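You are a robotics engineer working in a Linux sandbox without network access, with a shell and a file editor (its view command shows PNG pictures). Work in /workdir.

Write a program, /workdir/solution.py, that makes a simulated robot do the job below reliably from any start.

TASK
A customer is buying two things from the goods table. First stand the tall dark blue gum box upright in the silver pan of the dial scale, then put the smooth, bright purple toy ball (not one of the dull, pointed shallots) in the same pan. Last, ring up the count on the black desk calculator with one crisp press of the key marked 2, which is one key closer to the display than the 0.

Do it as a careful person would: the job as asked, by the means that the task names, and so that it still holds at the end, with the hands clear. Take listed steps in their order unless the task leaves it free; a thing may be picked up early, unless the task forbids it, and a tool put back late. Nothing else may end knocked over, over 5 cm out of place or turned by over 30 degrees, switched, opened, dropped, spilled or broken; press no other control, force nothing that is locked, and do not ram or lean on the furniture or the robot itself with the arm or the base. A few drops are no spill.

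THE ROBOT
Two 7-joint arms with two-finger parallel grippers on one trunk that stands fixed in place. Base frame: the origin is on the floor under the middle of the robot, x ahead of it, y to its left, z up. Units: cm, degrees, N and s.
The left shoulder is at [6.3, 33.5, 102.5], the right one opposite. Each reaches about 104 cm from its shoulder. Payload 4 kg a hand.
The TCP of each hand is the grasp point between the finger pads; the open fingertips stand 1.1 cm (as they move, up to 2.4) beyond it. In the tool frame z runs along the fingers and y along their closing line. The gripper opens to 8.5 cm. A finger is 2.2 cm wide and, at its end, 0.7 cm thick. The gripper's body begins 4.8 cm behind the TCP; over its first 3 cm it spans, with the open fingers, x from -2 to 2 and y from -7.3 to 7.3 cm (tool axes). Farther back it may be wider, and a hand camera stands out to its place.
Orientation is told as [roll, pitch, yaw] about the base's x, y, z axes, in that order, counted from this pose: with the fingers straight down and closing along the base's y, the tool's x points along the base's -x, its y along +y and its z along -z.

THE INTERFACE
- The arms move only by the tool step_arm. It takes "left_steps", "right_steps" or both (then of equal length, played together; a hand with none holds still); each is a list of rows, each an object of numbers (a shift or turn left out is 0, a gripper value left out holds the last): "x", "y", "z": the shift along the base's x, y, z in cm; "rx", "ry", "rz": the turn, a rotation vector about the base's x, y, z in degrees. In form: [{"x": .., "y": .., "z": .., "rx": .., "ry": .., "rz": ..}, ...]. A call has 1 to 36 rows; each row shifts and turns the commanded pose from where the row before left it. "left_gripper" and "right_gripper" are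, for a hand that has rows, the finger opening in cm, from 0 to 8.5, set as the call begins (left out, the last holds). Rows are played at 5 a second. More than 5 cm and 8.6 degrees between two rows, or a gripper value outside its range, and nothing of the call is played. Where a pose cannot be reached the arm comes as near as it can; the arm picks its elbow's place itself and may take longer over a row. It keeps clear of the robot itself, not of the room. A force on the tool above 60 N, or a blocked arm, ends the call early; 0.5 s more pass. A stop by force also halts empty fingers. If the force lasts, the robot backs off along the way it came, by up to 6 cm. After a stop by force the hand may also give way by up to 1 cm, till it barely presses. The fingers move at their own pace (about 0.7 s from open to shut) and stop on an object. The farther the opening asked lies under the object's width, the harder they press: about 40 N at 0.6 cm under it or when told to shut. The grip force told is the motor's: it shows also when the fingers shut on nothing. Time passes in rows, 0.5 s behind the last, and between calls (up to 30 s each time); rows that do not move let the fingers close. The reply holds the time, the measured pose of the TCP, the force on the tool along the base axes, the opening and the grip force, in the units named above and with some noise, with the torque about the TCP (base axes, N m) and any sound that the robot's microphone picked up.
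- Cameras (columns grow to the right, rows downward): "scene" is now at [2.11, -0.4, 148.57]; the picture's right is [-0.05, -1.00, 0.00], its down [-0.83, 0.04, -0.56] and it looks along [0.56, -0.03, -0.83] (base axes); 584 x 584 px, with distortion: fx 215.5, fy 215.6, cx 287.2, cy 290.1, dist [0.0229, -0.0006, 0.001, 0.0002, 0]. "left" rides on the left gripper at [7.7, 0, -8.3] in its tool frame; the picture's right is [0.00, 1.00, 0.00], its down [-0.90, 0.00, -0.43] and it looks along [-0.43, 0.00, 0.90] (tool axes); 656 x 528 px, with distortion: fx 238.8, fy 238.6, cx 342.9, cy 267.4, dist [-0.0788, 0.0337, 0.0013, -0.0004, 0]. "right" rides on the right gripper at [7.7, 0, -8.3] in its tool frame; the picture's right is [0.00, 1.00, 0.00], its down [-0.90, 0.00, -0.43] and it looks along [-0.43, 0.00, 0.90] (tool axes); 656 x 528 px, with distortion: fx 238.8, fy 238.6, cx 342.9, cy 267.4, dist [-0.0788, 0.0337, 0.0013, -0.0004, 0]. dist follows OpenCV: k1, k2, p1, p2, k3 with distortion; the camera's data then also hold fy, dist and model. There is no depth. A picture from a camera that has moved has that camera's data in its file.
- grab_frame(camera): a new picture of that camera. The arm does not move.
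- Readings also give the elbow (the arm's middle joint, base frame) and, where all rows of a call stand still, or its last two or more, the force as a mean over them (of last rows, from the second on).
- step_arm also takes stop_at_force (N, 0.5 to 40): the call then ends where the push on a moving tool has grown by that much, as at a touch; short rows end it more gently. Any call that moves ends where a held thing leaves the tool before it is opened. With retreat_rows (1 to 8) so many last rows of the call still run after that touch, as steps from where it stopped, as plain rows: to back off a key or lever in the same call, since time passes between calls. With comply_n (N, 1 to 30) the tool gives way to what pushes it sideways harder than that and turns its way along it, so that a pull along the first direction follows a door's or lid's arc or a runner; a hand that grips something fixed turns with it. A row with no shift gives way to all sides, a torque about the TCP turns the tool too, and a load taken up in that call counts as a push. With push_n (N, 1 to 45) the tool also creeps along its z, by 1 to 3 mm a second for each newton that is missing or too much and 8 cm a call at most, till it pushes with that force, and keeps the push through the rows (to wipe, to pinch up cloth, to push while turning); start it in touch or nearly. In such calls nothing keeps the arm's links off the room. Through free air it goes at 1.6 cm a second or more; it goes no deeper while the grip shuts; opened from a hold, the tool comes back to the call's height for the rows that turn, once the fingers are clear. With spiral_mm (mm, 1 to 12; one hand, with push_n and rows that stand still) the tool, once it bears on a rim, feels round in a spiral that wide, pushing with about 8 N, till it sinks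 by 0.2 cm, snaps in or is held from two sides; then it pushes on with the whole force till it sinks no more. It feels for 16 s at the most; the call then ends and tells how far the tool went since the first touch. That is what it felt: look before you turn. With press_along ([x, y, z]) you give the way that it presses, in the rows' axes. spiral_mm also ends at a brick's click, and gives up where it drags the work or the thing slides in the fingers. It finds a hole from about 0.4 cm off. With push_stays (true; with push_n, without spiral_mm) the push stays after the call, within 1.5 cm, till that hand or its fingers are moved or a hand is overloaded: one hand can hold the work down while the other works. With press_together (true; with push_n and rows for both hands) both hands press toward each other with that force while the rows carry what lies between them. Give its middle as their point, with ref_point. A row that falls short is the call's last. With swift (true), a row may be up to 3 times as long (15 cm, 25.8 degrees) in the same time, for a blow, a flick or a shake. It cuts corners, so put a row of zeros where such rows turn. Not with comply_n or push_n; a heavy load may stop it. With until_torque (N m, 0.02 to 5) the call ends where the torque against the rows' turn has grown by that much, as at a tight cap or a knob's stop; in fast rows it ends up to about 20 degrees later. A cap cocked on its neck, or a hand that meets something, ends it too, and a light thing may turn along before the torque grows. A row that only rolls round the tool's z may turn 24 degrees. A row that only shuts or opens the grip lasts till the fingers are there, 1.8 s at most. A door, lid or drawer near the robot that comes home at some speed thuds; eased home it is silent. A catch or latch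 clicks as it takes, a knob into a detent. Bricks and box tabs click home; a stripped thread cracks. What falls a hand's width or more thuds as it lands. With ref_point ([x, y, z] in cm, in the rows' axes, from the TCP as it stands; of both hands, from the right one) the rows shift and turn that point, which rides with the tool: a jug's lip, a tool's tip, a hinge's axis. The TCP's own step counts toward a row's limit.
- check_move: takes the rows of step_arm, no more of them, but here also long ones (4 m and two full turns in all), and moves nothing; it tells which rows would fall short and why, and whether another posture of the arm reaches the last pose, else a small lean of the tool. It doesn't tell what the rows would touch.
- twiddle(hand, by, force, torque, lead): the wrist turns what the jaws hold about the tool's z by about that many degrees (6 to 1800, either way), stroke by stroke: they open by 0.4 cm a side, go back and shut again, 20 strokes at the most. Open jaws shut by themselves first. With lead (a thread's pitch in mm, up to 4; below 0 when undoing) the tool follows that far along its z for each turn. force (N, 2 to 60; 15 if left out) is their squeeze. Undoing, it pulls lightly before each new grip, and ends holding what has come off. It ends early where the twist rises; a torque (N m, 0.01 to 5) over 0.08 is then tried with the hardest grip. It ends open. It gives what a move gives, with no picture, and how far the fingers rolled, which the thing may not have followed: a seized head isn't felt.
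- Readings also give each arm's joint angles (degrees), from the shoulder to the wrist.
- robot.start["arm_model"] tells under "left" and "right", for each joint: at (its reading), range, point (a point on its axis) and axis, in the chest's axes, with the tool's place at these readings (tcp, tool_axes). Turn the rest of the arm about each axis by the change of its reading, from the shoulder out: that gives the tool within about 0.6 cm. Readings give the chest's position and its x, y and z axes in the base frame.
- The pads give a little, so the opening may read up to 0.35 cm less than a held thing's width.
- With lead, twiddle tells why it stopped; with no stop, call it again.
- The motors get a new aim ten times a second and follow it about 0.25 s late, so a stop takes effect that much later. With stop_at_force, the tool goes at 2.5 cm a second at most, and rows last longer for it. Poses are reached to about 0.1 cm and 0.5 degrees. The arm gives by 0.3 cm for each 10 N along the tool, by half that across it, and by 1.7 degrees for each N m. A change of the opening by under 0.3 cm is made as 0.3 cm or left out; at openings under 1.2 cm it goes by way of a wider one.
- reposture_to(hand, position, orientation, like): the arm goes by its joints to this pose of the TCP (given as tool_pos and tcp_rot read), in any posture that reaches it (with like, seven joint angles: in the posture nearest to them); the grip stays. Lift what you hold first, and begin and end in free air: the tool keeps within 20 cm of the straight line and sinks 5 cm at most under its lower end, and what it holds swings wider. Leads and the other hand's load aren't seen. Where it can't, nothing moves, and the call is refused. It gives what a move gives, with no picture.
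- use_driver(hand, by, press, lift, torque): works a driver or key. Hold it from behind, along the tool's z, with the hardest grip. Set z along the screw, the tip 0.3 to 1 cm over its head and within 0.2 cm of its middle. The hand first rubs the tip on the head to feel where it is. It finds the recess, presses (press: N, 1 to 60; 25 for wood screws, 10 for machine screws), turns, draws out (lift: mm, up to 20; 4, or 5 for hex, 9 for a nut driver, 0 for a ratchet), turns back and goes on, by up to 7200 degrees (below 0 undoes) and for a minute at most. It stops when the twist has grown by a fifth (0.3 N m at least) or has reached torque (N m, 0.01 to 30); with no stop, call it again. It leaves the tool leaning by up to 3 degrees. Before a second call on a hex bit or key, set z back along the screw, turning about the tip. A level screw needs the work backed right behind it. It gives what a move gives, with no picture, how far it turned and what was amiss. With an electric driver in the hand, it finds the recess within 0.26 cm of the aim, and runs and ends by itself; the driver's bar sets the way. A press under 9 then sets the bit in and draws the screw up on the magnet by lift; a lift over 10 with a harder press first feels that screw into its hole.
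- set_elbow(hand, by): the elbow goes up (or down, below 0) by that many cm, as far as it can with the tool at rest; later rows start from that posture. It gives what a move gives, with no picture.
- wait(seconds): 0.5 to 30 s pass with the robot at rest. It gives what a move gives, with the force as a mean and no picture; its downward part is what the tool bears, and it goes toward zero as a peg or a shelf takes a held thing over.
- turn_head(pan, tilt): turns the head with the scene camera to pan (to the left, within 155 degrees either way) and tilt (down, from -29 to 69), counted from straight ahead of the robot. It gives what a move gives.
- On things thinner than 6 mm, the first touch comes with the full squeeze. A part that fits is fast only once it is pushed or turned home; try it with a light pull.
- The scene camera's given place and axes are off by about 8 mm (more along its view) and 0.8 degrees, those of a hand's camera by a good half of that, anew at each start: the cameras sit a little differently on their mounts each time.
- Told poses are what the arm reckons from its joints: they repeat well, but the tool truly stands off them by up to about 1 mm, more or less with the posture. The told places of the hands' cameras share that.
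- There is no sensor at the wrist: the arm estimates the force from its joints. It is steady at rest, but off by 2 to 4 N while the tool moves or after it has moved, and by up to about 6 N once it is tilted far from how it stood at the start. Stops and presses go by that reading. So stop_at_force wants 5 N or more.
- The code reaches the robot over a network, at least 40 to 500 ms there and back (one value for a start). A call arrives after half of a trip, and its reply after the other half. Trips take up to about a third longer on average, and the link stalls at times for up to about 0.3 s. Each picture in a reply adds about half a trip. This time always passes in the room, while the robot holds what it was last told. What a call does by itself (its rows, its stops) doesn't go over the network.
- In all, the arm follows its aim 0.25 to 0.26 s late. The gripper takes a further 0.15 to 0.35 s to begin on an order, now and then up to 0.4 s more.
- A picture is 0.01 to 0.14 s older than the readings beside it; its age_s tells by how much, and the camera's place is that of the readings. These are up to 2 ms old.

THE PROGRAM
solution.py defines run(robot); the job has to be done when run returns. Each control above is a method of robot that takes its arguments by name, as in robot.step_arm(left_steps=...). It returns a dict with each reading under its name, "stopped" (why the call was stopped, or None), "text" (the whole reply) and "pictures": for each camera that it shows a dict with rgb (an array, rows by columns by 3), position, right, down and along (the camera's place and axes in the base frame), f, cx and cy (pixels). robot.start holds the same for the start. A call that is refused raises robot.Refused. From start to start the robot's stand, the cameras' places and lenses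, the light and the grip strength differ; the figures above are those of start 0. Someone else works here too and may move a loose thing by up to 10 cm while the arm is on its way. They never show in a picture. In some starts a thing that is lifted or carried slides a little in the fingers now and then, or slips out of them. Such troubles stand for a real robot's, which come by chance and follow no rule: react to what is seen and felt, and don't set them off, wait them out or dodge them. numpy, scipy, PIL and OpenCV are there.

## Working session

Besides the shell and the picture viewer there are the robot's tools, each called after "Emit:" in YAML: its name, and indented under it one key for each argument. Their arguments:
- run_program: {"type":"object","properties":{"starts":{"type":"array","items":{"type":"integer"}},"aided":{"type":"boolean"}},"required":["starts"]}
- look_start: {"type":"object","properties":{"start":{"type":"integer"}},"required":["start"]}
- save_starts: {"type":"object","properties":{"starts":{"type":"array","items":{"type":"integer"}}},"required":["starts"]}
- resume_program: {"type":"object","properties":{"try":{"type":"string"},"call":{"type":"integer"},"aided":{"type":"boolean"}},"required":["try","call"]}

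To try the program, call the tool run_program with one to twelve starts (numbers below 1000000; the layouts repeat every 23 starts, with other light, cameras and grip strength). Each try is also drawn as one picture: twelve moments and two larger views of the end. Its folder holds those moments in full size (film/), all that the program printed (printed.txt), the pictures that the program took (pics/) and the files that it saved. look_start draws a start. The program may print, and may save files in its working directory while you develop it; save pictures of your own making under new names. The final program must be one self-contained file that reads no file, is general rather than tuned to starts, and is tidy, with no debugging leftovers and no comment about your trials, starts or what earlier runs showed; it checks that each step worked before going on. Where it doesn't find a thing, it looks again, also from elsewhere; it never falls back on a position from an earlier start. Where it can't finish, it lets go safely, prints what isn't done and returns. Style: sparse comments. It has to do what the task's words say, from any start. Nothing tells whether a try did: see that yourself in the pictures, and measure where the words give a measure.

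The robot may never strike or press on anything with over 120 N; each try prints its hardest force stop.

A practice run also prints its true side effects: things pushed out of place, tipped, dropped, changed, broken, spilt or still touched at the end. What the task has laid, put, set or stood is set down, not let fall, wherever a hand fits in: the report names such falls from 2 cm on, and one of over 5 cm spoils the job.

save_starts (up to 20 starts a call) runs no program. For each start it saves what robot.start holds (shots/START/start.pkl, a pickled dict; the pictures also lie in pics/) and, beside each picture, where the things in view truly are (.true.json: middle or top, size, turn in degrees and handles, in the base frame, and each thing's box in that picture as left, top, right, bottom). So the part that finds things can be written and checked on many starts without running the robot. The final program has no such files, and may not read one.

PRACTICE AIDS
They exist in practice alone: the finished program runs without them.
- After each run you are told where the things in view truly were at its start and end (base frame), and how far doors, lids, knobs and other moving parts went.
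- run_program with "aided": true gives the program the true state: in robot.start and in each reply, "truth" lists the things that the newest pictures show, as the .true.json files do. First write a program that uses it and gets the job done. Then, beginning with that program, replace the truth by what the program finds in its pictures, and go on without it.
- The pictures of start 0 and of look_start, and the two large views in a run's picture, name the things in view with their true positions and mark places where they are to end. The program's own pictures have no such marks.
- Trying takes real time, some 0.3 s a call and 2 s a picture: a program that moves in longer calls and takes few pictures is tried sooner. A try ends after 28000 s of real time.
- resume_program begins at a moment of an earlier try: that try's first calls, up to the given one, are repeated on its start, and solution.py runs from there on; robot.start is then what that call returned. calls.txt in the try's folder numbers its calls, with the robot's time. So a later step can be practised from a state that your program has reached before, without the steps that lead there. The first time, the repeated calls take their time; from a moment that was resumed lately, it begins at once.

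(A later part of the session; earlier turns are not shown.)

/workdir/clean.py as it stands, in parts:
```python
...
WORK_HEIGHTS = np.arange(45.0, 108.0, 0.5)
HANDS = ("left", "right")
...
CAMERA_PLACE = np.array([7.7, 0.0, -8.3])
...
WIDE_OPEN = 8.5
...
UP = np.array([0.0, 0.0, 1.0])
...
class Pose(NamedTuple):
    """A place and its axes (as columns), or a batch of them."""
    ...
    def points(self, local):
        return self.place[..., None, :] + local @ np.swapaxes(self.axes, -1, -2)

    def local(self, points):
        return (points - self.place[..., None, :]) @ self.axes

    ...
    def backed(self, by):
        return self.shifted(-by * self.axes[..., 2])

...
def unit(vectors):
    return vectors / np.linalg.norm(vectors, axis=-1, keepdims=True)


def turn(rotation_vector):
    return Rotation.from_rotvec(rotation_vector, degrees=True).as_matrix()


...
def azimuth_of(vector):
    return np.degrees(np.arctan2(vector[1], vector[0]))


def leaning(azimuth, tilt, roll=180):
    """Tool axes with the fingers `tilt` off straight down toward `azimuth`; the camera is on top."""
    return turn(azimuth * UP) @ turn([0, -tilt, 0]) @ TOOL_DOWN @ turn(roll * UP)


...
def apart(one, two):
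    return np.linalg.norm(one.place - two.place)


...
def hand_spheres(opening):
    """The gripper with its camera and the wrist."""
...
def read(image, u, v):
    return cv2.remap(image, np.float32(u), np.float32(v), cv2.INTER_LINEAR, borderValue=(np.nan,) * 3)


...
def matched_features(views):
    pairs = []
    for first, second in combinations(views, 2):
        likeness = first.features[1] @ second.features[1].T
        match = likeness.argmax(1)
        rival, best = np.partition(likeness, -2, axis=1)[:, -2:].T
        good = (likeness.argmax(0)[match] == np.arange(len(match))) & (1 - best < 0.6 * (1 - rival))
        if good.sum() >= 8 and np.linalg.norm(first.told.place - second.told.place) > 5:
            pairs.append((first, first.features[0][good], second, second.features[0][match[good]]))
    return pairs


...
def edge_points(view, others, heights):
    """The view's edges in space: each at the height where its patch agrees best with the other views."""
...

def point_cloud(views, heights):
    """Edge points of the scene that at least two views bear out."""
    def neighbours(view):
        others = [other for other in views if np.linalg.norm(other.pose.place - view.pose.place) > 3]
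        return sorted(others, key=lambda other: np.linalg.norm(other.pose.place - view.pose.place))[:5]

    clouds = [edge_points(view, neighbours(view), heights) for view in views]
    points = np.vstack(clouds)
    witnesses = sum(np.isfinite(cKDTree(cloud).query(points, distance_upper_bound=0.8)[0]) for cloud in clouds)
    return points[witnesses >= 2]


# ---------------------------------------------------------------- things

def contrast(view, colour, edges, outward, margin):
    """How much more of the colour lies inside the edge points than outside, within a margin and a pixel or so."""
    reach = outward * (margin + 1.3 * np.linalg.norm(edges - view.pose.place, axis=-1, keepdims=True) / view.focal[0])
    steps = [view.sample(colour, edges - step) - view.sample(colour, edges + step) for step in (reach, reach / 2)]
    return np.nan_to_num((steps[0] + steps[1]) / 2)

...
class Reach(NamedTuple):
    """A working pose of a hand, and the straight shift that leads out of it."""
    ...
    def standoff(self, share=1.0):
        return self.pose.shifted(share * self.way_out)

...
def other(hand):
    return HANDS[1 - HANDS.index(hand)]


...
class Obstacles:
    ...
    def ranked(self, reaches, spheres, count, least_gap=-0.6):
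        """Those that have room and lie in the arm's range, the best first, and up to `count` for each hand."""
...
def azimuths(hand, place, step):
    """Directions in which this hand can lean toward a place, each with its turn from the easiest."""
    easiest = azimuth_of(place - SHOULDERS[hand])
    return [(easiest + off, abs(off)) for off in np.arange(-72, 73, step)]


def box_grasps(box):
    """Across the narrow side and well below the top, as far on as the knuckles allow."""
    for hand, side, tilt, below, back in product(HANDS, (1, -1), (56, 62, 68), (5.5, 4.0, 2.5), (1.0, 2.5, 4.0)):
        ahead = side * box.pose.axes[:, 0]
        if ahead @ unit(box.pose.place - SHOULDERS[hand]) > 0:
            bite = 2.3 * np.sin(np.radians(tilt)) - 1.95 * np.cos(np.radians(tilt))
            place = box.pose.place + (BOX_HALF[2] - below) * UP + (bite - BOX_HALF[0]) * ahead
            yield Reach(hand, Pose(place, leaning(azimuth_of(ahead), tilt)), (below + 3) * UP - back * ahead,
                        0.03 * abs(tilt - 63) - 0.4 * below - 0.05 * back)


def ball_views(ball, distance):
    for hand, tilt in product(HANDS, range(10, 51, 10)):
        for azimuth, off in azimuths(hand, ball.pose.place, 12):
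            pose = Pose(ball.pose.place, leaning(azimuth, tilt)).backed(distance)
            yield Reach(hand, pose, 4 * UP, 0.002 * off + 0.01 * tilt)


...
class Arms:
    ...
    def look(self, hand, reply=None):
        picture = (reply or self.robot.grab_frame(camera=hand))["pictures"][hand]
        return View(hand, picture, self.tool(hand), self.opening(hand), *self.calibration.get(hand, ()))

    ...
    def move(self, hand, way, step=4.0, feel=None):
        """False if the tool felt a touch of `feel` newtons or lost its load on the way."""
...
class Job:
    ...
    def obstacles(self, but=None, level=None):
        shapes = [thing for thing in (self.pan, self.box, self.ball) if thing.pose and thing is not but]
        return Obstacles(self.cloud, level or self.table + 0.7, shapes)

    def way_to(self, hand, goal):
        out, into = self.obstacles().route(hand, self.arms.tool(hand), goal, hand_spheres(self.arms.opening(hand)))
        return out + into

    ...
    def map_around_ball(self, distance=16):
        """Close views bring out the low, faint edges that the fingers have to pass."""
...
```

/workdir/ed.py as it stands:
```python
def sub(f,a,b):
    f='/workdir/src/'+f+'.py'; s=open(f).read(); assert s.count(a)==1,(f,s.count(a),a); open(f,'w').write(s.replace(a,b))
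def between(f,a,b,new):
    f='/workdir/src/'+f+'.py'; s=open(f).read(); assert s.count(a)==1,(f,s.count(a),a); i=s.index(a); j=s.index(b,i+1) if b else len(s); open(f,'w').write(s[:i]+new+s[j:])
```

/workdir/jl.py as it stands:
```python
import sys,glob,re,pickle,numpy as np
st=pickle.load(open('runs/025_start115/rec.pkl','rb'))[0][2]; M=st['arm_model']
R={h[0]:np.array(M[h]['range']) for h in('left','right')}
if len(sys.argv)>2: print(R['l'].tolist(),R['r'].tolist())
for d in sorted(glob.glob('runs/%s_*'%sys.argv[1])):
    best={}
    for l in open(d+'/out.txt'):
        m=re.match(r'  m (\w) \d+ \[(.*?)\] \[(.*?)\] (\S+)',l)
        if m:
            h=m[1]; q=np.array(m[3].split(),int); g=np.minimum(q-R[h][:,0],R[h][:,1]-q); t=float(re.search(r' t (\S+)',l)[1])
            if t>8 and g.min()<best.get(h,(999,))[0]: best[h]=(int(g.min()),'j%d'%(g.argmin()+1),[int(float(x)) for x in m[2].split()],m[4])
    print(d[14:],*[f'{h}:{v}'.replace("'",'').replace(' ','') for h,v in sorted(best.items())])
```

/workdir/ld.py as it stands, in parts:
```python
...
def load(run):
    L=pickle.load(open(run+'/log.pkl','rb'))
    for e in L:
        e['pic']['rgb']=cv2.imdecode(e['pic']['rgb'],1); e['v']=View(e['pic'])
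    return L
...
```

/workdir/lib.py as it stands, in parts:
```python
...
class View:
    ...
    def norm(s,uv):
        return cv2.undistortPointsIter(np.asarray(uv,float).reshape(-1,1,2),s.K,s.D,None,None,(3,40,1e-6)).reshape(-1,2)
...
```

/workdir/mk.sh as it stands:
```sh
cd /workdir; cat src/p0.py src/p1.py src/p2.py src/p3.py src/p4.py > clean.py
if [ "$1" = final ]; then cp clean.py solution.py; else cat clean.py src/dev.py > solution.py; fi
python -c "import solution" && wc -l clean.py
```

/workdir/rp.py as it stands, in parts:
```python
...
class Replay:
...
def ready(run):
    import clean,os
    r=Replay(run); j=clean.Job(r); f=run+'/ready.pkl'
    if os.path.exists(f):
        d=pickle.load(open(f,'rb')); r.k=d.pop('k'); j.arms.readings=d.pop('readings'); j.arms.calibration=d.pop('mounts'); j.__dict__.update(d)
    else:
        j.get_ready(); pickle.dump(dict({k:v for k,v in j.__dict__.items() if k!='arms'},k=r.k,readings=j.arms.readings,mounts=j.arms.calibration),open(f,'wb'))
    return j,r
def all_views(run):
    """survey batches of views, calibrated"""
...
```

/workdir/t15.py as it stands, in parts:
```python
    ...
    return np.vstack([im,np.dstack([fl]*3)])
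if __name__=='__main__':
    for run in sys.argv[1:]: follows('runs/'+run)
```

```bash
cd /workdir && cp clean.py good_027.py && python sm.py 027 | cut -c1-200; python jl.py 027; grep -h "  c " runs/027*/out.txt | sed 's/(1 is at the shoulder)//' | cut -c1-130; for s in 125 134; do awk '/^R 130/{f=1} f&&/  m r|  c |^S|^U|^F|^R/{print}' runs/027_start$s/out.txt | tr -s ' ' | head -10 | cut -c1-110; done
```

```text
start122 LOC Bal.23 D0 click D2
start123 LOC D0 click D2
start125 LOC D0 click D2
start134 LOC D0 click D2
start200 LOC D0 click D2
start201 LOC D0 click D2
start202 LOC <S the left arm did not reach its pose> D0 click D2
start203 LOC <S the left arm did not reach its pose> D0 click D2
122 l:(28,j2,[75,-5,72],7.04) r:(15,j4,[46,-21,78],8.52)
123 l:(40,j6,[38,10,112],8.53) r:(17,j4,[50,-23,77],8.53)
125 l:(20,j7,[74,-7,108],4.73) r:(12,j4,[46,-27,78],8.53)
134 l:(37,j6,[56,28,110],8.51) r:(17,j4,[48,-22,79],8.51)
200 l:(24,j2,[78,-4,72],7.03) r:(20,j4,[47,-16,77],8.53)
201 l:(40,j6,[38,10,112],8.51) r:(19,j4,[48,-13,77],8.51)
202 l:(0,j7,[59,15,108],6.99) r:(20,j4,[50,-24,76],8.53)
203 l:(0,j7,[58,11,108],7.04) r:(12,j7,[48,-30,76],8.53)
R 130 33 ('right', '[ 45.8 -20. 79.4]', 'az -8 tilt 20', '[0. 0. 4.]', 'gap 3.13')
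 m r 15 [ 45.8 -20. 79.3] [ 42 33 21 129 -10 2 -23] 8.53 0.1 t 143.2 
 m r 4 [ 44.5 -16.4 78.3] [ 77 47 48 125 -28 10 -47] 8.53 0.1 t 145.9 
 m r 36 [ 45.9 -31.7 88.1] [118 -39 146 124 -48 39 140] 8.53 0.0 t 156.9 
 m r 9 [ 45.9 -31.8 74.6] [113 -66 139 123 -42 16 149] 8.53 0.1 t 159.5 
 m r 4 [ 46.3 -27. 78.3] [131 -49 131 133 -63 -7 132] 8.53 0.0 t 162.0 
F Ball 4 0.68 [ 51.4 -20.8 63.5] tilt 0
R 2960 16 ('right', '[ 51.1 -21.3 64.6]', 'az 52 tilt 28', '[-0.9 -1.1 5.8]', 'gap -0.22')
R 1995 3 ('right', '[ 63.1 -30.1 90. ]', 'az 47 tilt 36', '[0. 0. 4.]', 'gap 0.00')
 m r 3 [ 46.3 -27. 78.3] [130 -49 131 133 -63 -7 132] 4.37 0.1 t 173.3 
R 130 34 ('right', '[ 48.1 -22.8 79.2]', 'az 14 tilt 20', '[0. 0. 4.]', 'gap 3.08')
 m r 10 [ 48. -22.9 79.2] [ 11 32 -2 128 -31 -1 32] 8.51 0.1 t 122.8 
 m r 5 [ 48.3 -27.5 78. ] [-38 46 -38 127 6 -1 57] 8.51 0.3 t 124.8 
 m r 4 [ 47.8 -32.3 74.4] [-70 76 -54 119 23 13 82] 8.51 0.1 t 126.7 
F Ball 3 0.72 [ 53.6 -21.7 63.3] tilt 0
R 2960 16 ('right', '[ 53.4 -21.9 64.5]', 'az 50 tilt 32', '[-1.1 -1.3 5.8]', 'gap -0.09')
R 1995 3 ('right', '[ 65. -29.8 90.3]', 'az 38 tilt 36', '[0. 0. 4.]', 'gap 0.00')
 m r 3 [ 47.7 -32.3 74.4] [-70 76 -54 119 23 12 82] 4.28 0.1 t 138.1 
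 m r 3 [ 50.8 -24.7 78.4] [-34 47 -38 125 2 -2 57] 4.28 0.0 t 140.3 
F Ball 1 0.72 [ 53.6 -21.7 63.3] tilt 0
```

```bash
cd /workdir && export OMP_NUM_THREADS=1 OPENBLAS_NUM_THREADS=1 && cat > t23.py <<'E'
from rp import *
from clean import *
def bv(ball,distance,ts,st):
    for hand, tilt in product(HANDS, range(10, 51, ts)):
        for azimuth, off in azimuths(hand, ball.pose.place, st):
            pose = Pose(ball.pose.place, leaning(azimuth, tilt)).backed(distance)
            yield Reach(hand, pose, 4 * UP, 0.002 * off + 0.01 * tilt)
for run in sys.argv[1:]:
    j,r=ready('runs/'+run); o=[]
    for distance,ts,st,sp in ((16,10,12,4.5),(16,5,8,4.5),(16,5,8,4.0),(18,5,8,4.5)):
        sight = np.column_stack([np.linspace(CAMERA_PLACE, distance * UP, 16)[:-3], np.full(13, -1.5)])
        R=j.obstacles(but=j.ball).ranked(bv(j.ball,distance,ts,st),np.vstack([hand_spheres(WIDE_OPEN), sight]), 200, 2.5); V=[]
        for h,p,*_ in R:
            c=p.points(CAMERA_PLACE)[0]
            if h==R[0].hand and all(np.linalg.norm(c-v)>sp for v in V): V.append(c)
        o.append((R[0].hand[0],len(R),len(V)))
    print(run,o,flush=True)
E
(python t23.py 027_start122 027_start125 027_start201 > v/o1.txt & python t23.py 027_start134 027_start203 027_start123 > v/o2.txt; wait); cat v/o1.txt v/o2.txt
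```

```text
027_start122 [('r', 34, 6), ('r', 97, 6), ('r', 97, 6), ('r', 115, 9)]
027_start125 [('r', 33, 4), ('r', 86, 4), ('r', 86, 5), ('l', 98, 8)]
027_start201 [('r', 44, 6), ('r', 117, 6), ('r', 117, 8), ('r', 130, 11)]
027_start134 [('r', 34, 5), ('r', 88, 5), ('r', 88, 5), ('r', 104, 7)]
027_start203 [('r', 31, 5), ('r', 83, 5), ('r', 83, 5), ('r', 98, 6)]
027_start123 [('r', 44, 6), ('r', 121, 6), ('r', 121, 8), ('r', 136, 8)]
```

```bash
cd /workdir && cat > sl.py <<'E'
import sys,glob,re,numpy as np
for d in sorted(glob.glob('runs/%s_*'%sys.argv[1])):
    tool={}; o=[]; w=[]; bw=[]
    for l in open(d+'/out.txt'):
        m=re.match(r'  m (\w) \d+ \[(.*?)\] \[(.*?)\] (\S+) (\S+)',l)
        if m:
            tool=np.array(m[2].split(),float); g=float(m[4])
            if 4.5<g<5 and float(m[5])>3: w.append(float(m[5]))
            if 3<g<3.6: bw.append((g,float(m[5])))
        m=re.match(r'F Box 2 \S+ \[(.*?)\] tilt (\d+)',l)
        if m and 4.5<g<5: o.append(((np.array(m[1].split(),float)-tool)[2],int(m[2])))
    o=np.array(o); bw=np.array(bw)
    if len(o) and len(bw) and (np.ptp(o[:,0])>0.45 or o[:,1].max()>2 or o[:,0].min()<-3.3 or np.ptp(bw[:,0])>.09): print(d[5:],o[:,0].round(1),o[:,1],'F',min(w),'ball',bw.min(0),bw.max(0))
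E
python sl.py '02[4-7]'; cat > e8.py <<'E'
from ed import *
between('p4','    def map_around_ball(','        if len(views) >= 3:','''    def map_around_ball(self, distance=17):
        """Close views bring out the low, faint edges that the fingers have to pass."""
        sight = np.column_stack([np.linspace(CAMERA_PLACE, distance * UP, 16)[:-3], np.full(13, -1.5)])
        reaches = self.obstacles(but=self.ball).ranked(ball_views(self.ball, distance),
                                                       np.vstack([hand_spheres(WIDE_OPEN), sight]), 60, 2.5)
        views = []
        for hand, pose, *_ in max(([reach for reach in reaches if reach.hand == hand] for hand in HANDS), key=len):
            spacing = [np.linalg.norm(pose.points(CAMERA_PLACE) - view.pose.place) for view in views]
            if len(views) < 5 and min(spacing, default=np.inf) > 4.2:
                way = self.way_to(hand, pose)
                if self.arms.reaches(hand, way):
                    self.arms.move(hand, way)
                    views.append(self.arms.look(hand))
''')
E
python e8.py && sh mk.sh
```

```text
024_start106 [-3.3 -2.8 -2.8] [6. 1. 0.] F 14.8 ball [ 3.36 17.9 ] [ 3.36 18.9 ]
024_start107 [-6.9 -7.8 -7.2] [1. 5. 0.] F 16.5 ball [ 3.36 15.4 ] [ 3.36 16.6 ]
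025_start112 [-2.6 -3.4 -3.1] [1. 5. 0.] F 10.4 ball [ 3.35 17.  ] [ 3.35 18.7 ]
025_start116 [-6.6 -7.3 -7.2] [1. 1. 0.] F 12.4 ball [ 3.36 17.7 ] [ 3.36 18.3 ]
025_start118 [-7.6 -7.4 -7.6] [1. 3. 2.] F 11.8 ball [ 3.36 19.2 ] [ 3.36 20.3 ]
025_start119 [-3.4 -3.5 -3.2] [6. 5. 0.] F 15.0 ball [ 3.36 19.4 ] [ 3.4 20.5]
026_start124 [-3.7 -3.2 -3.2] [8. 1. 0.] F 10.5 ball [ 3.36 17.9 ] [ 3.36 18.6 ]
027_start202 [-6.  -6.  -5.9] [1. 1. 0.] F 11.0 ball [ 3.39 20.6 ] [ 3.39 21.5 ]
1195 clean.py
```

```bash
cd /workdir && python sl.py '01[89]' | cut -c1-70; for s in 025_start118 027_start202; do awk '/^R 54/{f=1} f' runs/$s/out.txt | tr -s ' ' | sed -n '1p;7,13p' | cut -c1-130; done; python - <<'E'
from rp import *
r=Replay('runs/025_start118'); ims=[]
for k,(n,kw,rep) in enumerate(r.rec):
    if n=='step_arm': last=rep
    if n=='grab_frame' and k>10 and 4.5<last['left_grip_width']<5 and len(ims)<4:
        im=rep['pictures'][kw['camera']]['rgb']; ims.append(np.uint8(255*(cv2.resize(im[60:420,170:500] if kw['camera']=='left' else im[40:280,200:420],(275,300))/255)**.7))
cv2.imwrite('v/a.png',np.hstack(ims)[...,::-1])
E
```

```text
018_start44 [-3.4 -3.  -3. ] [5. 1. 1.] F 12.7 ball [ 3.34 20.2 ] [ 3.
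018_start45 [-2.8 -3.3 -3.2] [1. 3. 0.] F 12.5 ball [ 3.36 17.6 ] [ 3.
019_start46 [-3.1 -3.  -3. ] [3. 0. 0.] F 16.1 ball [ 3.37 16.1 ] [ 3.
019_start52 [-4.2 -4.4 -3.9] [2. 8. 1.] F 15.7 ball [ 3.35 16.4 ] [ 3.
R 54 8 ('left', '[79.3 7.5 72.5]', 'az -34 tilt 56', '[-0.8 0.6 8.5]', 'gap 0.51')
 m l 19 [79.4 7.5 72.2] [ 16 69 7 84 -141 36 153] 7.03 0.0 t 107.0 
 m l 3 [79.4 7.5 72.2] [ 16 69 7 84 -141 36 153] 4.76 11.8 t 109.1 
 m l 23 [ 79.9 7.5 106.6] [ 14 36 5 76 -62 25 71] 4.72 14.1 t 115.2 
F Box 2 0.41 [82.2 6. 99. ] tilt 1
 m l 14 [ 73.5 -11.3 111.8] [ 47 36 27 69 -43 23 32] 4.72 14.3 t 120.5 
F Box 2 0.50 [ 75.6 -12.8 104.4] tilt 3
F Pan 1 0.56 [ 75.3 -13.5 91.9] tilt 0
R 54 3 ('left', '[79.4 -1.5 75.8]', 'az -43 tilt 56', '[-0.7 0.7 5.5]', 'gap -0.17')
 m l 13 [79.5 -1.5 75.5] [-11 87 -64 73 -51 -16 124] 7.05 0.0 t 94.5 
 m l 3 [79.5 -1.6 75.5] [-11 87 -64 73 -52 -16 124] 4.73 12.3 t 96.3 
 m l 23 [ 79.3 -2. 109.8] [ -10 61 -80 62 -113 -39 172] 4.73 11.5 t 102.4 
F Box 2 0.75 [ 81.8 -4.6 103.8] tilt 1
 m l 10 [ 69.9 -18.4 110.5] [ 10 52 -64 65 -102 -36 140] 4.73 11.5 t 106.6 
F Box 2 0.61 [ 72.5 -20.9 104.5] tilt 1
F Pan 1 0.53 [ 71.8 -21.8 92.2] tilt 0
```

View /workdir/v/a.png

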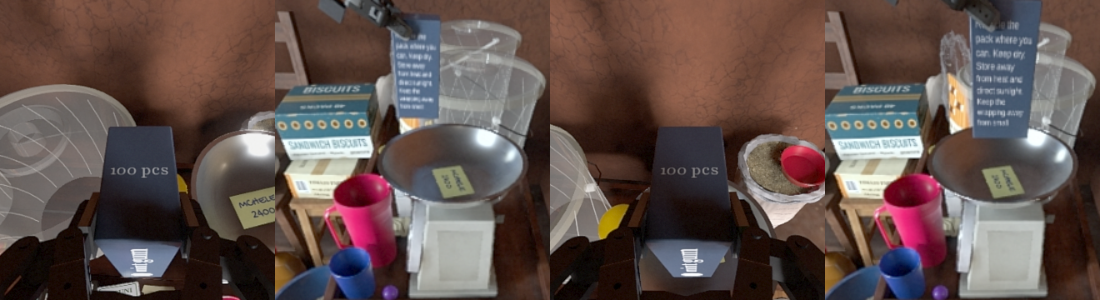

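```bash
cd /workdir && export OMP_NUM_THREADS=1 OPENBLAS_NUM_THREADS=1 && cat > t18.py <<'E'
from rp import *
from clean import *
ims=[]
for run in sys.argv[1:]:
    j,r=ready('runs/'+run); ob=j.obstacles(but=j.box); G=[g for g in box_grasps(j.box) if g.hand=='left' and g.way_out[2]>8]; S=hand_spheres(7.0)
    best=[]
    for g in G:
        gaps=np.array([ob.gaps(g.standoff(s),S) for s in (0,.2,.4,.7,1)]); k=np.unravel_index(gaps.argmin(),gaps.shape)
        c=g.standoff((0,.2,.4,.7,1)[k[0]]).points(S[k[1],:3])[0]; p=ob.tree.data[ob.tree.query(c)[1]]
        best.append((gaps.min(),k[0],S[k[1]].round(1),(p-j.box.pose.place).round(1),j.box.pose.local(p)[0].round(1)))
    best.sort(key=lambda b:-b[0]); print(run,'%.2f'%best[0][0],*best[0][1:])
    ax=j.box.pose.axes*np.sign(j.box.pose.axes[0,0])*[1,1,np.sign(j.box.pose.axes[0,0])]; L=(j.cloud-j.box.pose.place)@ax
    n=cKDTree(j.cloud).query_ball_point(j.cloud,1.0,return_length=True); im=np.zeros((260,300,3),np.uint8)
    for p in sorted(L[n>=7].tolist(),key=lambda p:p[2]):
        if p[2]>-8: cv2.circle(im,(int(170+8*p[0]),int(130-8*p[1])),1,cv2.applyColorMap(np.uint8([[np.clip((p[2]+8)*10,0,255)]]),cv2.COLORMAP_JET)[0,0].tolist(),-1)
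    cv2.rectangle(im,(170-34,130-19),(170+34,130+19),(255,255,255)); ims.append(im)
cv2.imwrite('v/a.png',np.hstack(ims))
E
python t18.py 027_start202 027_start201 027_start123 027_start134
```

```text
027_start202 -2.03 0 [  0.   0. -28.   5.] [-22.2  18.9  17.5] [29.1  1.4 17.5]
027_start201 0.29 3 [-0.6  6.1 -7.2  0.9] [-13.    0.8  11.7] [10.9  7.1 11.7]
027_start123 0.20 3 [-0.6  6.1 -7.2  0.9] [-12.7   3.1  11.8] [11.2  6.7 11.8]
027_start134 0.33 3 [-0.6  6.1 -7.2  0.9] [-12.7   2.5  11.8] [10.8  7.2 11.8]
```

View /workdir/v/a.png

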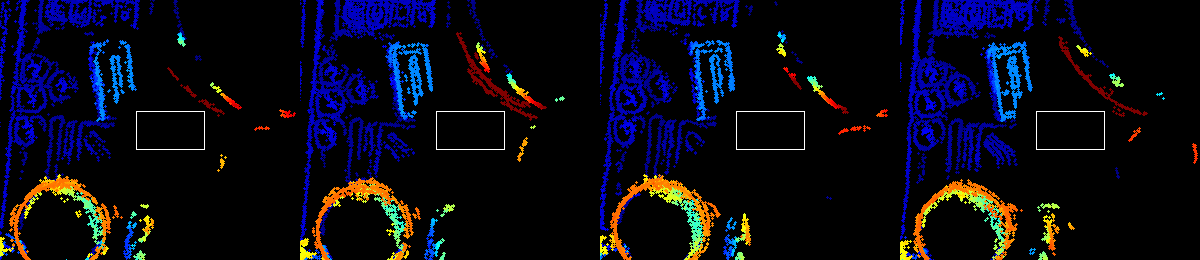

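```bash
cd /workdir && export OMP_NUM_THREADS=1 OPENBLAS_NUM_THREADS=1 && cat > t24.py <<'E'
from rp import *
from clean import *
import os,re
def data(run):
    V=[v for v in all_views(run)[0] if v.pose.place[2]>WORK_HEIGHTS[-1]]; f=run+'/clouds.pkl'
    def nb(view):
        others=[o for o in V if apart(o.pose,view.pose)>3]; return sorted(others,key=lambda o:apart(o.pose,view.pose))[:5]
    if not os.path.exists(f): pickle.dump([edge_points(v,nb(v),WORK_HEIGHTS) for v in V],open(f,'wb'))
    txt=open(run+'/out.txt').read(); g=lambda n:np.array(re.search(r'A %s \S+ \[(.*?)\]'%n,txt)[1].split(),float)
    b,k=g('Ball'),g('Keypad'); T=Pose(b*[1,1,0],turn((azimuth_of(k-b)-90)*UP))
    return V,pickle.load(open(f,'rb')),T
def top(P,T):
    P=P[P[:,2]>62.2]; P=P[cKDTree(P).query_ball_point(P,1.0,return_length=True)>=7]; L=T.local(P); im=np.zeros((300,210,3),np.uint8)
    L=L[np.argsort(L[:,2])]; C=cv2.applyColorMap(np.uint8(np.clip((L[:,2:]-60)*6,0,255)),cv2.COLORMAP_JET)[:,0]
    for p,c in zip(L,C): cv2.circle(im,(int(85+3*p[0]),int(220-3*p[1])),int(p[2]>72),c.tolist(),-1)
    return im
if __name__=='__main__':
    for r in sys.argv[1:]: data('runs/'+r)
E
(python t24.py 027_start{202,201,123} & python t24.py 027_start{134,122,200}; wait); cat > t25.py <<'E'
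from t24 import *
cols=[]
for s in (202,201,123,134,122,200):
    V,C,T=data('runs/027_start%d'%s); P=np.vstack(C); own=np.concatenate([[k]*len(c) for k,c in enumerate(C)])
    W=sum(np.isfinite(cKDTree(c).query(P,distance_upper_bound=0.8)[0]) for c in C); P,own,W=P[W>=2],own[W>=2],W[W>=2]; th=0
    for k,v in enumerate(V):
        d=np.linalg.norm(P-v.pose.place,axis=1); s=unit(P-v.pose.place); off,n=cKDTree(s[own==k]).query(s); th=th+((off<0.005)&(d[own==k][n]>d+5))
    cols.append(np.vstack([top(P,T),top(P[W-th>=2],T),top(P[W>=3],T)]))
cv2.imwrite('v/a.png',np.hstack(cols))
E
python t25.py
```

```text
(no output)
```

View /workdir/v/a.png

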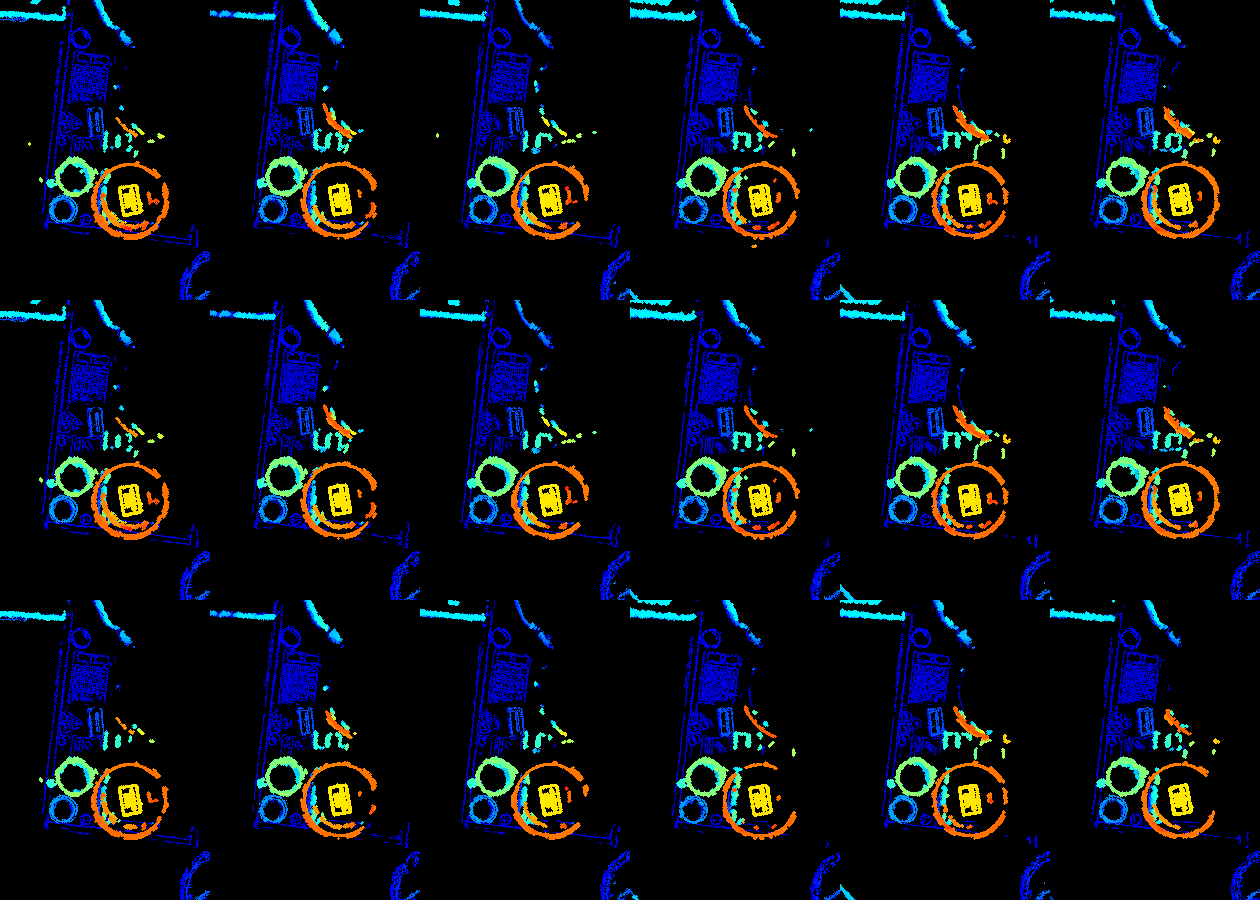

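```bash
cd /workdir && cat > e9.py <<'E'
from ed import *
between('p1','def point_cloud(',None,'''def point_cloud(views, heights):
    """Edge points of the scene that at least two views bear out, after discounting those that see through them."""
    def neighbours(view):
        others = [other for other in views if apart(other.pose, view.pose) > 3]
        return sorted(others, key=lambda other: apart(other.pose, view.pose))[:5]

    clouds = [edge_points(view, neighbours(view), heights) for view in views]
    points, owners = np.vstack(clouds), np.repeat(range(len(views)), [len(cloud) for cloud in clouds])
    witnesses = sum(np.isfinite(cKDTree(cloud).query(points, distance_upper_bound=0.8)[0]) for cloud in clouds)
    points, owners, witnesses = (values[witnesses >= 2] for values in (points, owners, witnesses))
    for k in np.unique(owners):
        sights = points - views[k].pose.place
        depths = np.linalg.norm(sights, axis=1)
        angles, nearest = cKDTree(unit(sights[owners == k])).query(unit(sights))
        witnesses -= (angles < 0.005) & (depths[owners == k][nearest] > depths + 5)
    return points[witnesses >= 2]


''')
sub('p1','np.linalg.norm(first.told.place - second.told.place) > 5','apart(first.told, second.told) > 5')
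E
python e9.py && sh mk.sh && sed -i 's/(5.5, 4.0, 2.5), (1.0/(2.5,), (1.0/' solution.py && diff solution.py <(cat clean.py src/dev.py) | wc -l
```

```text
1201 clean.py
4
```

Emit:
run_program:
  starts: [107,116,118]
  aided: true

```text
start 107: the program ran to its end; ended at 198 s after 115 calls; force stops 0; side effects: none; picture: runs/028_start107/film.png
truly, at the start (base frame, cm): mint gum box middle [76.5, 6.5, 69.7], turned -124.0 degrees; scale pan middle [69.9, -12.5, 89.7], turned -126.0 degrees; toy ball middle [53.8, -10.3, 63.2], turned -128.0 degrees; calculator two key middle [76.6, 27.4, 63.4], slid to -0.0 (shut 0.0, open 0.2); price card middle [69.9, -12.5, 87.4], its own corners [[69.0, -7.2, 87.3], [65.6, -15.6, 87.3], [70.8, -17.7, 87.3], [74.2, -9.3, 87.3]], 100% lying open
truly, at the end (base frame, cm): mint gum box middle [70.0, -11.8, 95.6], turned -122.0 degrees; scale pan middle [69.9, -12.5, 89.6], turned -126.0 degrees; toy ball middle [66.8, -16.0, 89.0], turned -135.0 degrees; calculator two key middle [76.6, 27.4, 63.4], slid to -0.0 (shut 0.0, open 0.2)
truly, parts that move: calculator two key slides from 0 (shut) to 2 (open) mm: -0 at the start, -0 to -0 on the way, -0 at the end; scale needle turns from -60 (shut) to 420 (open) degrees: -0.1 at the start, -0.1 to 19 on the way, 11.1 at the end; ribbed bucket handle turns from 0 (shut) to 120 (open) degrees: -0 at the start, -0 to -0 on the way, -0 at the end; calculator plus key slides from 0 (shut) to 2 (open) mm: -0 at the start, -0 to -0 on the way, -0 at the end; calculator equals key slides from 0 (shut) to 2 (open) mm: -0 at the start, -0 to -0 on the way, -0 at the end; scale platform slides from -2 (shut) to 16 (open) mm: -0 at the start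, -0 to -0 on the way, -0 at the end; zero screw turns from -90 (shut) to 90 (open) degrees: -0 at the start, -0 to -0 on the way, -0 at the end; salt heap slides from -77 (shut) to 6 (open) mm: -0.1 at the start, -0.1 to -0.1 on the way, -0.1 at the end

start 116: the program ran to its end; ended at 262 s after 118 calls; force stops 0; side effects: none; picture: runs/028_start116/film.png
truly, at the start (base frame, cm): mint gum box middle [79.9, -3.7, 69.7], turned -131.0 degrees; scale pan middle [71.1, -21.8, 89.7], turned -133.0 degrees; toy ball middle [55.4, -17.7, 63.2], turned -135.0 degrees; calculator two key middle [82.3, 17.1, 63.4], slid to -0.0 (shut 0.0, open 0.2); price card middle [71.1, -21.8, 87.4], its own corners [[70.8, -16.5, 87.3], [66.5, -24.4, 87.3], [71.4, -27.1, 87.3], [75.7, -19.2, 87.3]], 100% lying open
truly, at the end (base frame, cm): mint gum box middle [71.6, -21.3, 95.6], turned -131.0 degrees; scale pan middle [71.1, -21.8, 89.6], turned -133.0 degrees; toy ball middle [66.6, -26.3, 89.0], turned -146.0 degrees; calculator two key middle [82.4, 17.1, 63.4], slid to -0.0 (shut 0.0, open 0.2); price card middle [71.1, -21.8, 87.3], its own corners [[70.8, -16.5, 87.3], [66.5, -24.4, 87.3], [71.4, -27.1, 87.3], [75.7, -19.2, 87.3]], 100% lying open
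truly, parts that move: calculator two key slides from 0 (shut) to 2 (open) mm: -0 at the start, -0 to -0 on the way, -0 at the end; scale needle turns from -60 (shut) to 420 (open) degrees: -0.1 at the start, -0.1 to 17 on the way, 11 at the end; calculator clear key slides from 0 (shut) to 2 (open) mm: -0 at the start, -0 to -0 on the way, -0 at the end; calculator zero key slides from 0 (shut) to 2 (open) mm: -0 at the start, -0 to -0 on the way, -0 at the end; calculator one key slides from 0 (shut) to 2 (open) mm: -0 at the start, -0 to -0 on the way, -0 at the end; calculator equals key slides from 0 (shut) to 2 (open) mm: -0 at the start, -0 to -0 on the way, -0 at the end; calculator plus key slides from 0 (shut) to 2 (open) mm: -0 at the start, -0 to -0 on the way, -0 at the end; scale platform slides from -2 (shut) to 16 (open) mm: -0 at the start, -0 to -0 on the way, -0 at the end

start 118: the program ran to its end; ended at 240 s after 115 calls; force stops 0; side effects: none; picture: runs/028_start118/film.png
truly, at the start (base frame, cm): mint gum box middle [82.3, 5.5, 69.7], turned -125.0 degrees; scale pan middle [75.5, -13.4, 89.7], turned -127.0 degrees; toy ball middle [59.5, -11.1, 63.2], turned -129.0 degrees; calculator two key middle [82.5, 26.5, 63.4], slid to -0.0 (shut 0.0, open 0.2); price card middle [75.5, -13.4, 87.4], its own corners [[74.7, -8.2, 87.3], [71.2, -16.5, 87.3], [76.4, -18.6, 87.3], [79.9, -10.3, 87.3]], 100% lying open
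truly, at the end (base frame, cm): mint gum box middle [76.0, -12.8, 95.6], turned -123.0 degrees; scale pan middle [75.6, -13.4, 89.6], turned -127.0 degrees; toy ball middle [72.0, -18.3, 89.0], turned -119.0 degrees; calculator two key middle [82.5, 26.5, 63.4], slid to -0.0 (shut 0.0, open 0.2)
truly, parts that move: calculator two key slides from 0 (shut) to 2 (open) mm: -0 at the start, -0 to -0 on the way, -0 at the end; scale needle turns from -60 (shut) to 420 (open) degrees: -0.1 at the start, -0.1 to 17.7 on the way, 11 at the end; calculator plus key slides from 0 (shut) to 2 (open) mm: -0 at the start, -0 to -0 on the way, -0 at the end; scale platform slides from -2 (shut) to 16 (open) mm: -0 at the start, -0 to 0.4 on the way, 0.4 at the end; calculator equals key slides from 0 (shut) to 2 (open) mm: -0 at the start, -0 to -0 on the way, -0 at the end; ribbed bucket handle turns from 0 (shut) to 120 (open) degrees: -0 at the start, -0 to -0 on the way, -0 at the end; zero screw turns from -90 (shut) to 90 (open) degrees: -0 at the start, -0 to -0 on the way, -0 at the end; salt heap slides from -77 (shut) to 6 (open) mm: -0.1 at the start, -0.1 to -0.1 on the way, -0.1 at the end
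```

```bash
cd /workdir && python sl.py 028 | cut -c1-70; python sm.py 028; for s in 107 116 118; do grep -h "^F Box 2" runs/028_start$s/out.txt | tr -s ' ' | head -3; done
```

```text
028_start107 [-5.8 -5.9 -5.8] [2. 2. 2.] F 17.2 ball [ 3.36 17.7 ] [ 3
028_start116 [-5.9 -5.7 -5.7] [1. 1. 2.] F 12.3 ball [ 3.36 17.5 ] [ 3
028_start118 [-5.9 -6.1 -5.7] [3. 3. 1.] F 11.2 ball [ 3.36 19.3 ] [ 3
start107 LOC Bal.28 D0 click D2
start116 LOC D0 click D2
start118 LOC D0 click D2
F Box 2 0.64 [ 75.7 7.5 105.3] tilt 2 err [ 0.1 -0.1 -0.2] 1
F Box 2 0.54 [ 70.1 -11.9 104.2] tilt 2 err [ 0. -0. -0.3] 1
F Box 2 0.57 [ 70.3 -11.9 97.8] tilt 2 err [ 0.1 -0.1 -0.3] 0
F Box 2 0.73 [ 79.4 -4.2 105.2] tilt 1 err [ 0.1 0. -0.3] 0
F Box 2 0.76 [ 71.6 -21.3 104.3] tilt 1 err [-0. 0. -0.3] 1
F Box 2 0.79 [ 71.7 -21.2 97.8] tilt 2 err [-0. 0.1 -0.1] 0
F Box 2 0.58 [ 82.9 5.2 103.6] tilt 3 err [ 0.2 -0.3 -0.5] 0
F Box 2 0.53 [ 75.8 -12.7 104.2] tilt 3 err [ 0.1 -0. -0.4] 3
F Box 2 0.60 [ 75.8 -12.9 97.7] tilt 1 err [ 0. -0.1 -0.2] 0
```

```bash
cd /workdir && python - <<'E'
import pickle,glob,numpy as np
from clean import *
for d in ['025_start118','025_start116','024_start107','028_start118','024_start106','025_start119','026_start124','027_start201','027_start123','025_start114']:
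    rec=pickle.load(open('runs/'+d+'/rec.pkl','rb'))
    k=next(k for k,(n,kw,r) in enumerate(rec) if 4.3<kw.get('left_gripper',0)<4.5)
    rows=rec[k+1][1]['left_steps']; P=np.cumsum([[r[c] for c in 'xyz'] for r in rows],0)
    class R: start=rec[k][2]
    az=azimuth_of(Arms(R).tool('left').axes[:,2]); L=P@turn(az*UP)
    print(d,k,[tuple(np.round([np.interp(z,L[:,2],L[:,i]) for i in (0,1)],1).tolist()) for z in (4,8,12,16,20,26,33)])
    if d=='025_start118': open('solution.py','w').write('''ROWS=%r
def run(robot):
    for k in range(0,len(ROWS),2):
        r=robot.step_arm(left_steps=ROWS[k:k+2]); T={t['name']:t for t in robot.grab_frame(camera='left')['truth']}; t=T['mint gum box']
        print(r['left_tool_pos'][2],t['centre'],t.get('tilt'),r['left_ft_force'])
    print([t for n,t in T.items() if 'bucket' in n][:2])
'''%rows)
E
grep -n "left_gripper.*4.42" runs/025_start118/calls.txt | cut -c1-150; sed -n '1,2p;50,52p' runs/025_start118/calls.txt | cut -c1-120
```

```text
025_start118 52 [(0.4, 0.3), (0.4, 0.3), (0.4, 0.3), (0.4, 0.3), (0.4, 0.3), (0.4, 0.3), (0.4, 0.3)]
025_start116 52 [(0.5, -0.2), (0.6, -0.6), (0.3, -0.7), (0.3, -0.7), (0.3, -0.7), (0.3, -0.7), (0.3, -0.7)]
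024_start107 52 [(-0.7, 0.6), (-1.4, 0.7), (-1.6, 0.6), (-1.6, 0.6), (-1.6, 0.6), (-1.6, 0.6), (-1.6, 0.6)]
028_start118 52 [(0.4, 0.3), (0.4, 0.3), (0.4, 0.3), (0.4, 0.3), (0.4, 0.3), (0.4, 0.3), (0.4, 0.3)]
024_start106 52 [(0.7, -0.8), (0.7, -0.8), (0.7, -0.8), (0.7, -0.8), (0.7, -0.8), (0.7, -0.8), (0.7, -0.8)]
025_start119 52 [(0.0, 0.0), (-0.2, -0.5), (-0.2, -0.5), (-0.2, -0.5), (-0.2, -0.5), (-0.2, -0.5), (-0.2, -0.5)]
026_start124 53 [(-0.1, 0.5), (-0.1, 0.5), (-0.1, 0.5), (-0.1, 0.5), (-0.1, 0.5), (-0.1, 0.5), (-0.1, 0.5)]
027_start201 53 [(0.0, 0.0), (-0.4, -0.3), (-0.4, -0.3), (-0.4, -0.3), (-0.4, -0.3), (-0.4, -0.3), (-0.4, -0.3)]
027_start123 53 [(0.4, 0.4), (0.4, 0.4), (0.4, 0.4), (0.4, 0.4), (0.4, 0.4), (0.4, 0.4), (0.4, 0.4)]
025_start114 52 [(0.0, 0.0), (-0.4, -0.3), (-0.4, -0.3), (-0.4, -0.3), (-0.4, -0.3), (-0.4, -0.3), (-0.4, -0.3)]
1 3.2 s step_arm
2 3.7 s grab_frame
50 101.8 s grab_frame
51 107.0 s step_arm
52 109.1 s step_arm
```

Emit:
resume_program:
  try: "025_start118"
  call: 52
  aided: true

```text
start 118: the program ran to its end; ended at 138 s after 24 calls; force stops 0; side effects: gum box is still touched; picture: runs/029_start118/film.png
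truly, at the start (base frame, cm): mint gum box middle [82.3, 5.5, 69.7], turned -125.0 degrees; scale pan middle [75.5, -13.4, 89.7], turned -127.0 degrees; toy ball middle [59.5, -11.1, 63.2], turned -129.0 degrees; calculator two key middle [82.5, 26.5, 63.4], slid to -0.0 (shut 0.0, open 0.2); price card middle [75.5, -13.4, 87.4], its own corners [[74.7, -8.2, 87.3], [71.2, -16.5, 87.3], [76.4, -18.6, 87.3], [79.9, -10.3, 87.3]], 100% lying open
truly, at the end (base frame, cm): mint gum box middle [82.0, 6.0, 100.4], turned -125.0 degrees; scale pan middle [75.5, -13.4, 89.7], turned -127.0 degrees; toy ball middle [59.5, -11.1, 63.2], turned -129.0 degrees; calculator two key middle [82.5, 26.5, 63.4], slid to -0.0 (shut 0.0, open 0.2); ribbed bucket lid middle [103.3, 12.7, 93.2], turned 66.0 degrees; ginger jar lid middle [89.0, -3.7, 81.6], turned -129.0 degrees; price card middle [75.5, -13.4, 87.4], its own corners [[74.7, -8.2, 87.3], [71.2, -16.5, 87.3], [76.4, -18.6, 87.3], [79.9, -10.3, 87.3]], 100% lying open; scale needle middle [68.8, -7.4, 74.3], turned to -0.1 degrees (shut -60.0, open 420.0); ginger jar middle [89.0, -3.7, 72.1], turned -129.0 degrees; zero screw middle [83.0, -18.9, 78.4], turned to -0.0 degrees (shut -90.0, open 90.0); jug middle [62.2, 3.3, 71.4], turned -17.0 degrees; ribbed bucket middle [103.3, 12.7, 77.1], turned 66.0 degrees; ribbed bucket handle middle [112.8, 8.6, 82.7], turned to -0.0 degrees (shut 0.0, open 120.0); dial scale middle [76.0, -12.9, 72.6], turned -127.0 degrees; soap carton middle [79.4, 14.7, 65.0], turned -117.0 degrees
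truly, parts that move: calculator two key slides from 0 (shut) to 2 (open) mm: -0 at the start, -0 to -0 on the way, -0 at the end; scale needle turns from -60 (shut) to 420 (open) degrees: -0.1 at the start, -0.1 to -0.1 on the way, -0.1 at the end; calculator plus key slides from 0 (shut) to 2 (open) mm: -0 at the start, -0 to -0 on the way, -0 at the end; calculator equals key slides from 0 (shut) to 2 (open) mm: -0 at the start, -0 to -0 on the way, -0 at the end; calculator zero key slides from 0 (shut) to 2 (open) mm: -0 at the start, -0 to -0 on the way, -0 at the end; scale platform slides from -2 (shut) to 16 (open) mm: -0 at the start, -0 to -0 on the way, -0 at the end; ribbed bucket handle turns from 0 (shut) to 120 (open) degrees: -0 at the start, -0 to -0 on the way, -0 at the end; zero screw turns from -90 (shut) to 90 (open) degrees: -0 at the start, -0 to -0 on the way, -0 at the end
75.31 [82.2, 6.0, 69.8] 0 [-0.1, -0.3, 2.1]
78.21 [82.3, 5.9, 72.6] 0 [0.7, 0.2, -2.6]
81.2 [82.3, 5.9, 75.6] 1 [-0.4, 0.8, -3.4]
84.07 [82.2, 5.9, 78.5] 1 [-0.2, -0.2, -3.2]
87.15 [82.2, 5.9, 81.6] 1 [-0.9, -0.7, -3.5]
90.15 [82.2, 5.9, 84.5] 1 [-0.6, -0.1, -2.3]
93.15 [82.2, 5.9, 87.6] 1 [-0.8, -0.4, -4.2]
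96.08 [82.1, 6.0, 89.8] 2 [-1.2, -0.8, -2.8]
99.21 [82.0, 6.0, 92.9] 2 [-1.0, 0.4, -3.6]
102.12 [82.1, 6.1, 95.8] 2 [0.0, -0.6, -3.2]
105.17 [82.1, 6.1, 98.8] 2 [-1.1, -0.1, -3.9]
106.72 [82.0, 6.0, 100.4] 2 [-0.3, 0.0, -2.1]
[{'name': 'ribbed bucket lid', 'centre': [103.3, 12.7, 93.2], 'size': [34.4, 34.4, 7.9], 'yaw': 66.0, 'tilt': 0, 'foot_top_z': [89.2, 97.1]}, {'name': 'ribbed bucket', 'centre': [103.3, 12.7, 77.1], 'size': [32.0, 32.0, 31.2], 'yaw': 66.0, 'tilt': 0, 'foot_top_z': [61.5, 92.7]}]
```

```bash
cd /workdir && python - <<'E'
import pickle,glob,numpy as np
o=[]
for d in sorted(glob.glob('runs/02[4-8]_*')):
    rec=pickle.load(open(d+'/rec.pkl','rb'))
    k=next(k for k,(n,kw,r) in enumerate(rec) if 4.3<kw.get('left_gripper',0)<4.5)
    a,b,c=[rec[k+i][2] for i in (-1,0,1)]
    s='%s w %.2f>%.2f F %.0f>%.0f'%(d[5:8]+d[13:],b['left_grip_width'],c['left_grip_width'],b['left_grip_force'],c['left_grip_force'])
    if d[5:] in('024_start107','025_start116','025_start118','025_start114'): print(s,a['left_ft_force'],b['left_ft_force'],b['left_wrist_torque'],c['left_ft_force'],c['stopped'],[l for l in c['text'].split('\n') if 'heard' in l])
    else: o.append((b['left_grip_width'],c['left_grip_width'],b['left_grip_force']))
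print(np.percentile(o,[0,25,50,75,100],axis=0).T)
E
```

```text
024t107 w 4.72>4.72 F 18>17 [-0.1, 1.8, 1.9] [0.3, 2.3, 1.9] [0.01, 0.27, -0.28] [-0.5, 2.1, -1.4] None []
025t114 w 4.72>4.72 F 22>21 [-3.6, 0.1, -2.0] [-3.6, -0.1, -2.6] [-0.14, -0.77, 0.41] [-2.4, 0.6, -5.0] None []
025t116 w 4.72>4.72 F 12>13 [-0.8, -0.7, 2.8] [-0.6, -0.3, 3.4] [0.37, 0.26, 0.52] [-1.5, -1.5, -2.1] None []
025t118 w 4.76>4.72 F 12>14 [-0.2, -0.1, 0.0] [-0.6, -0.1, 0.1] [-0.11, 0.11, -0.24] [-1.7, 0.8, -2.1] None []
[[ 4.67  4.72  4.72  4.73  4.76]
 [ 4.67  4.72  4.72  4.73  4.76]
 [10.1  12.   13.8  15.1  20.5 ]]
```

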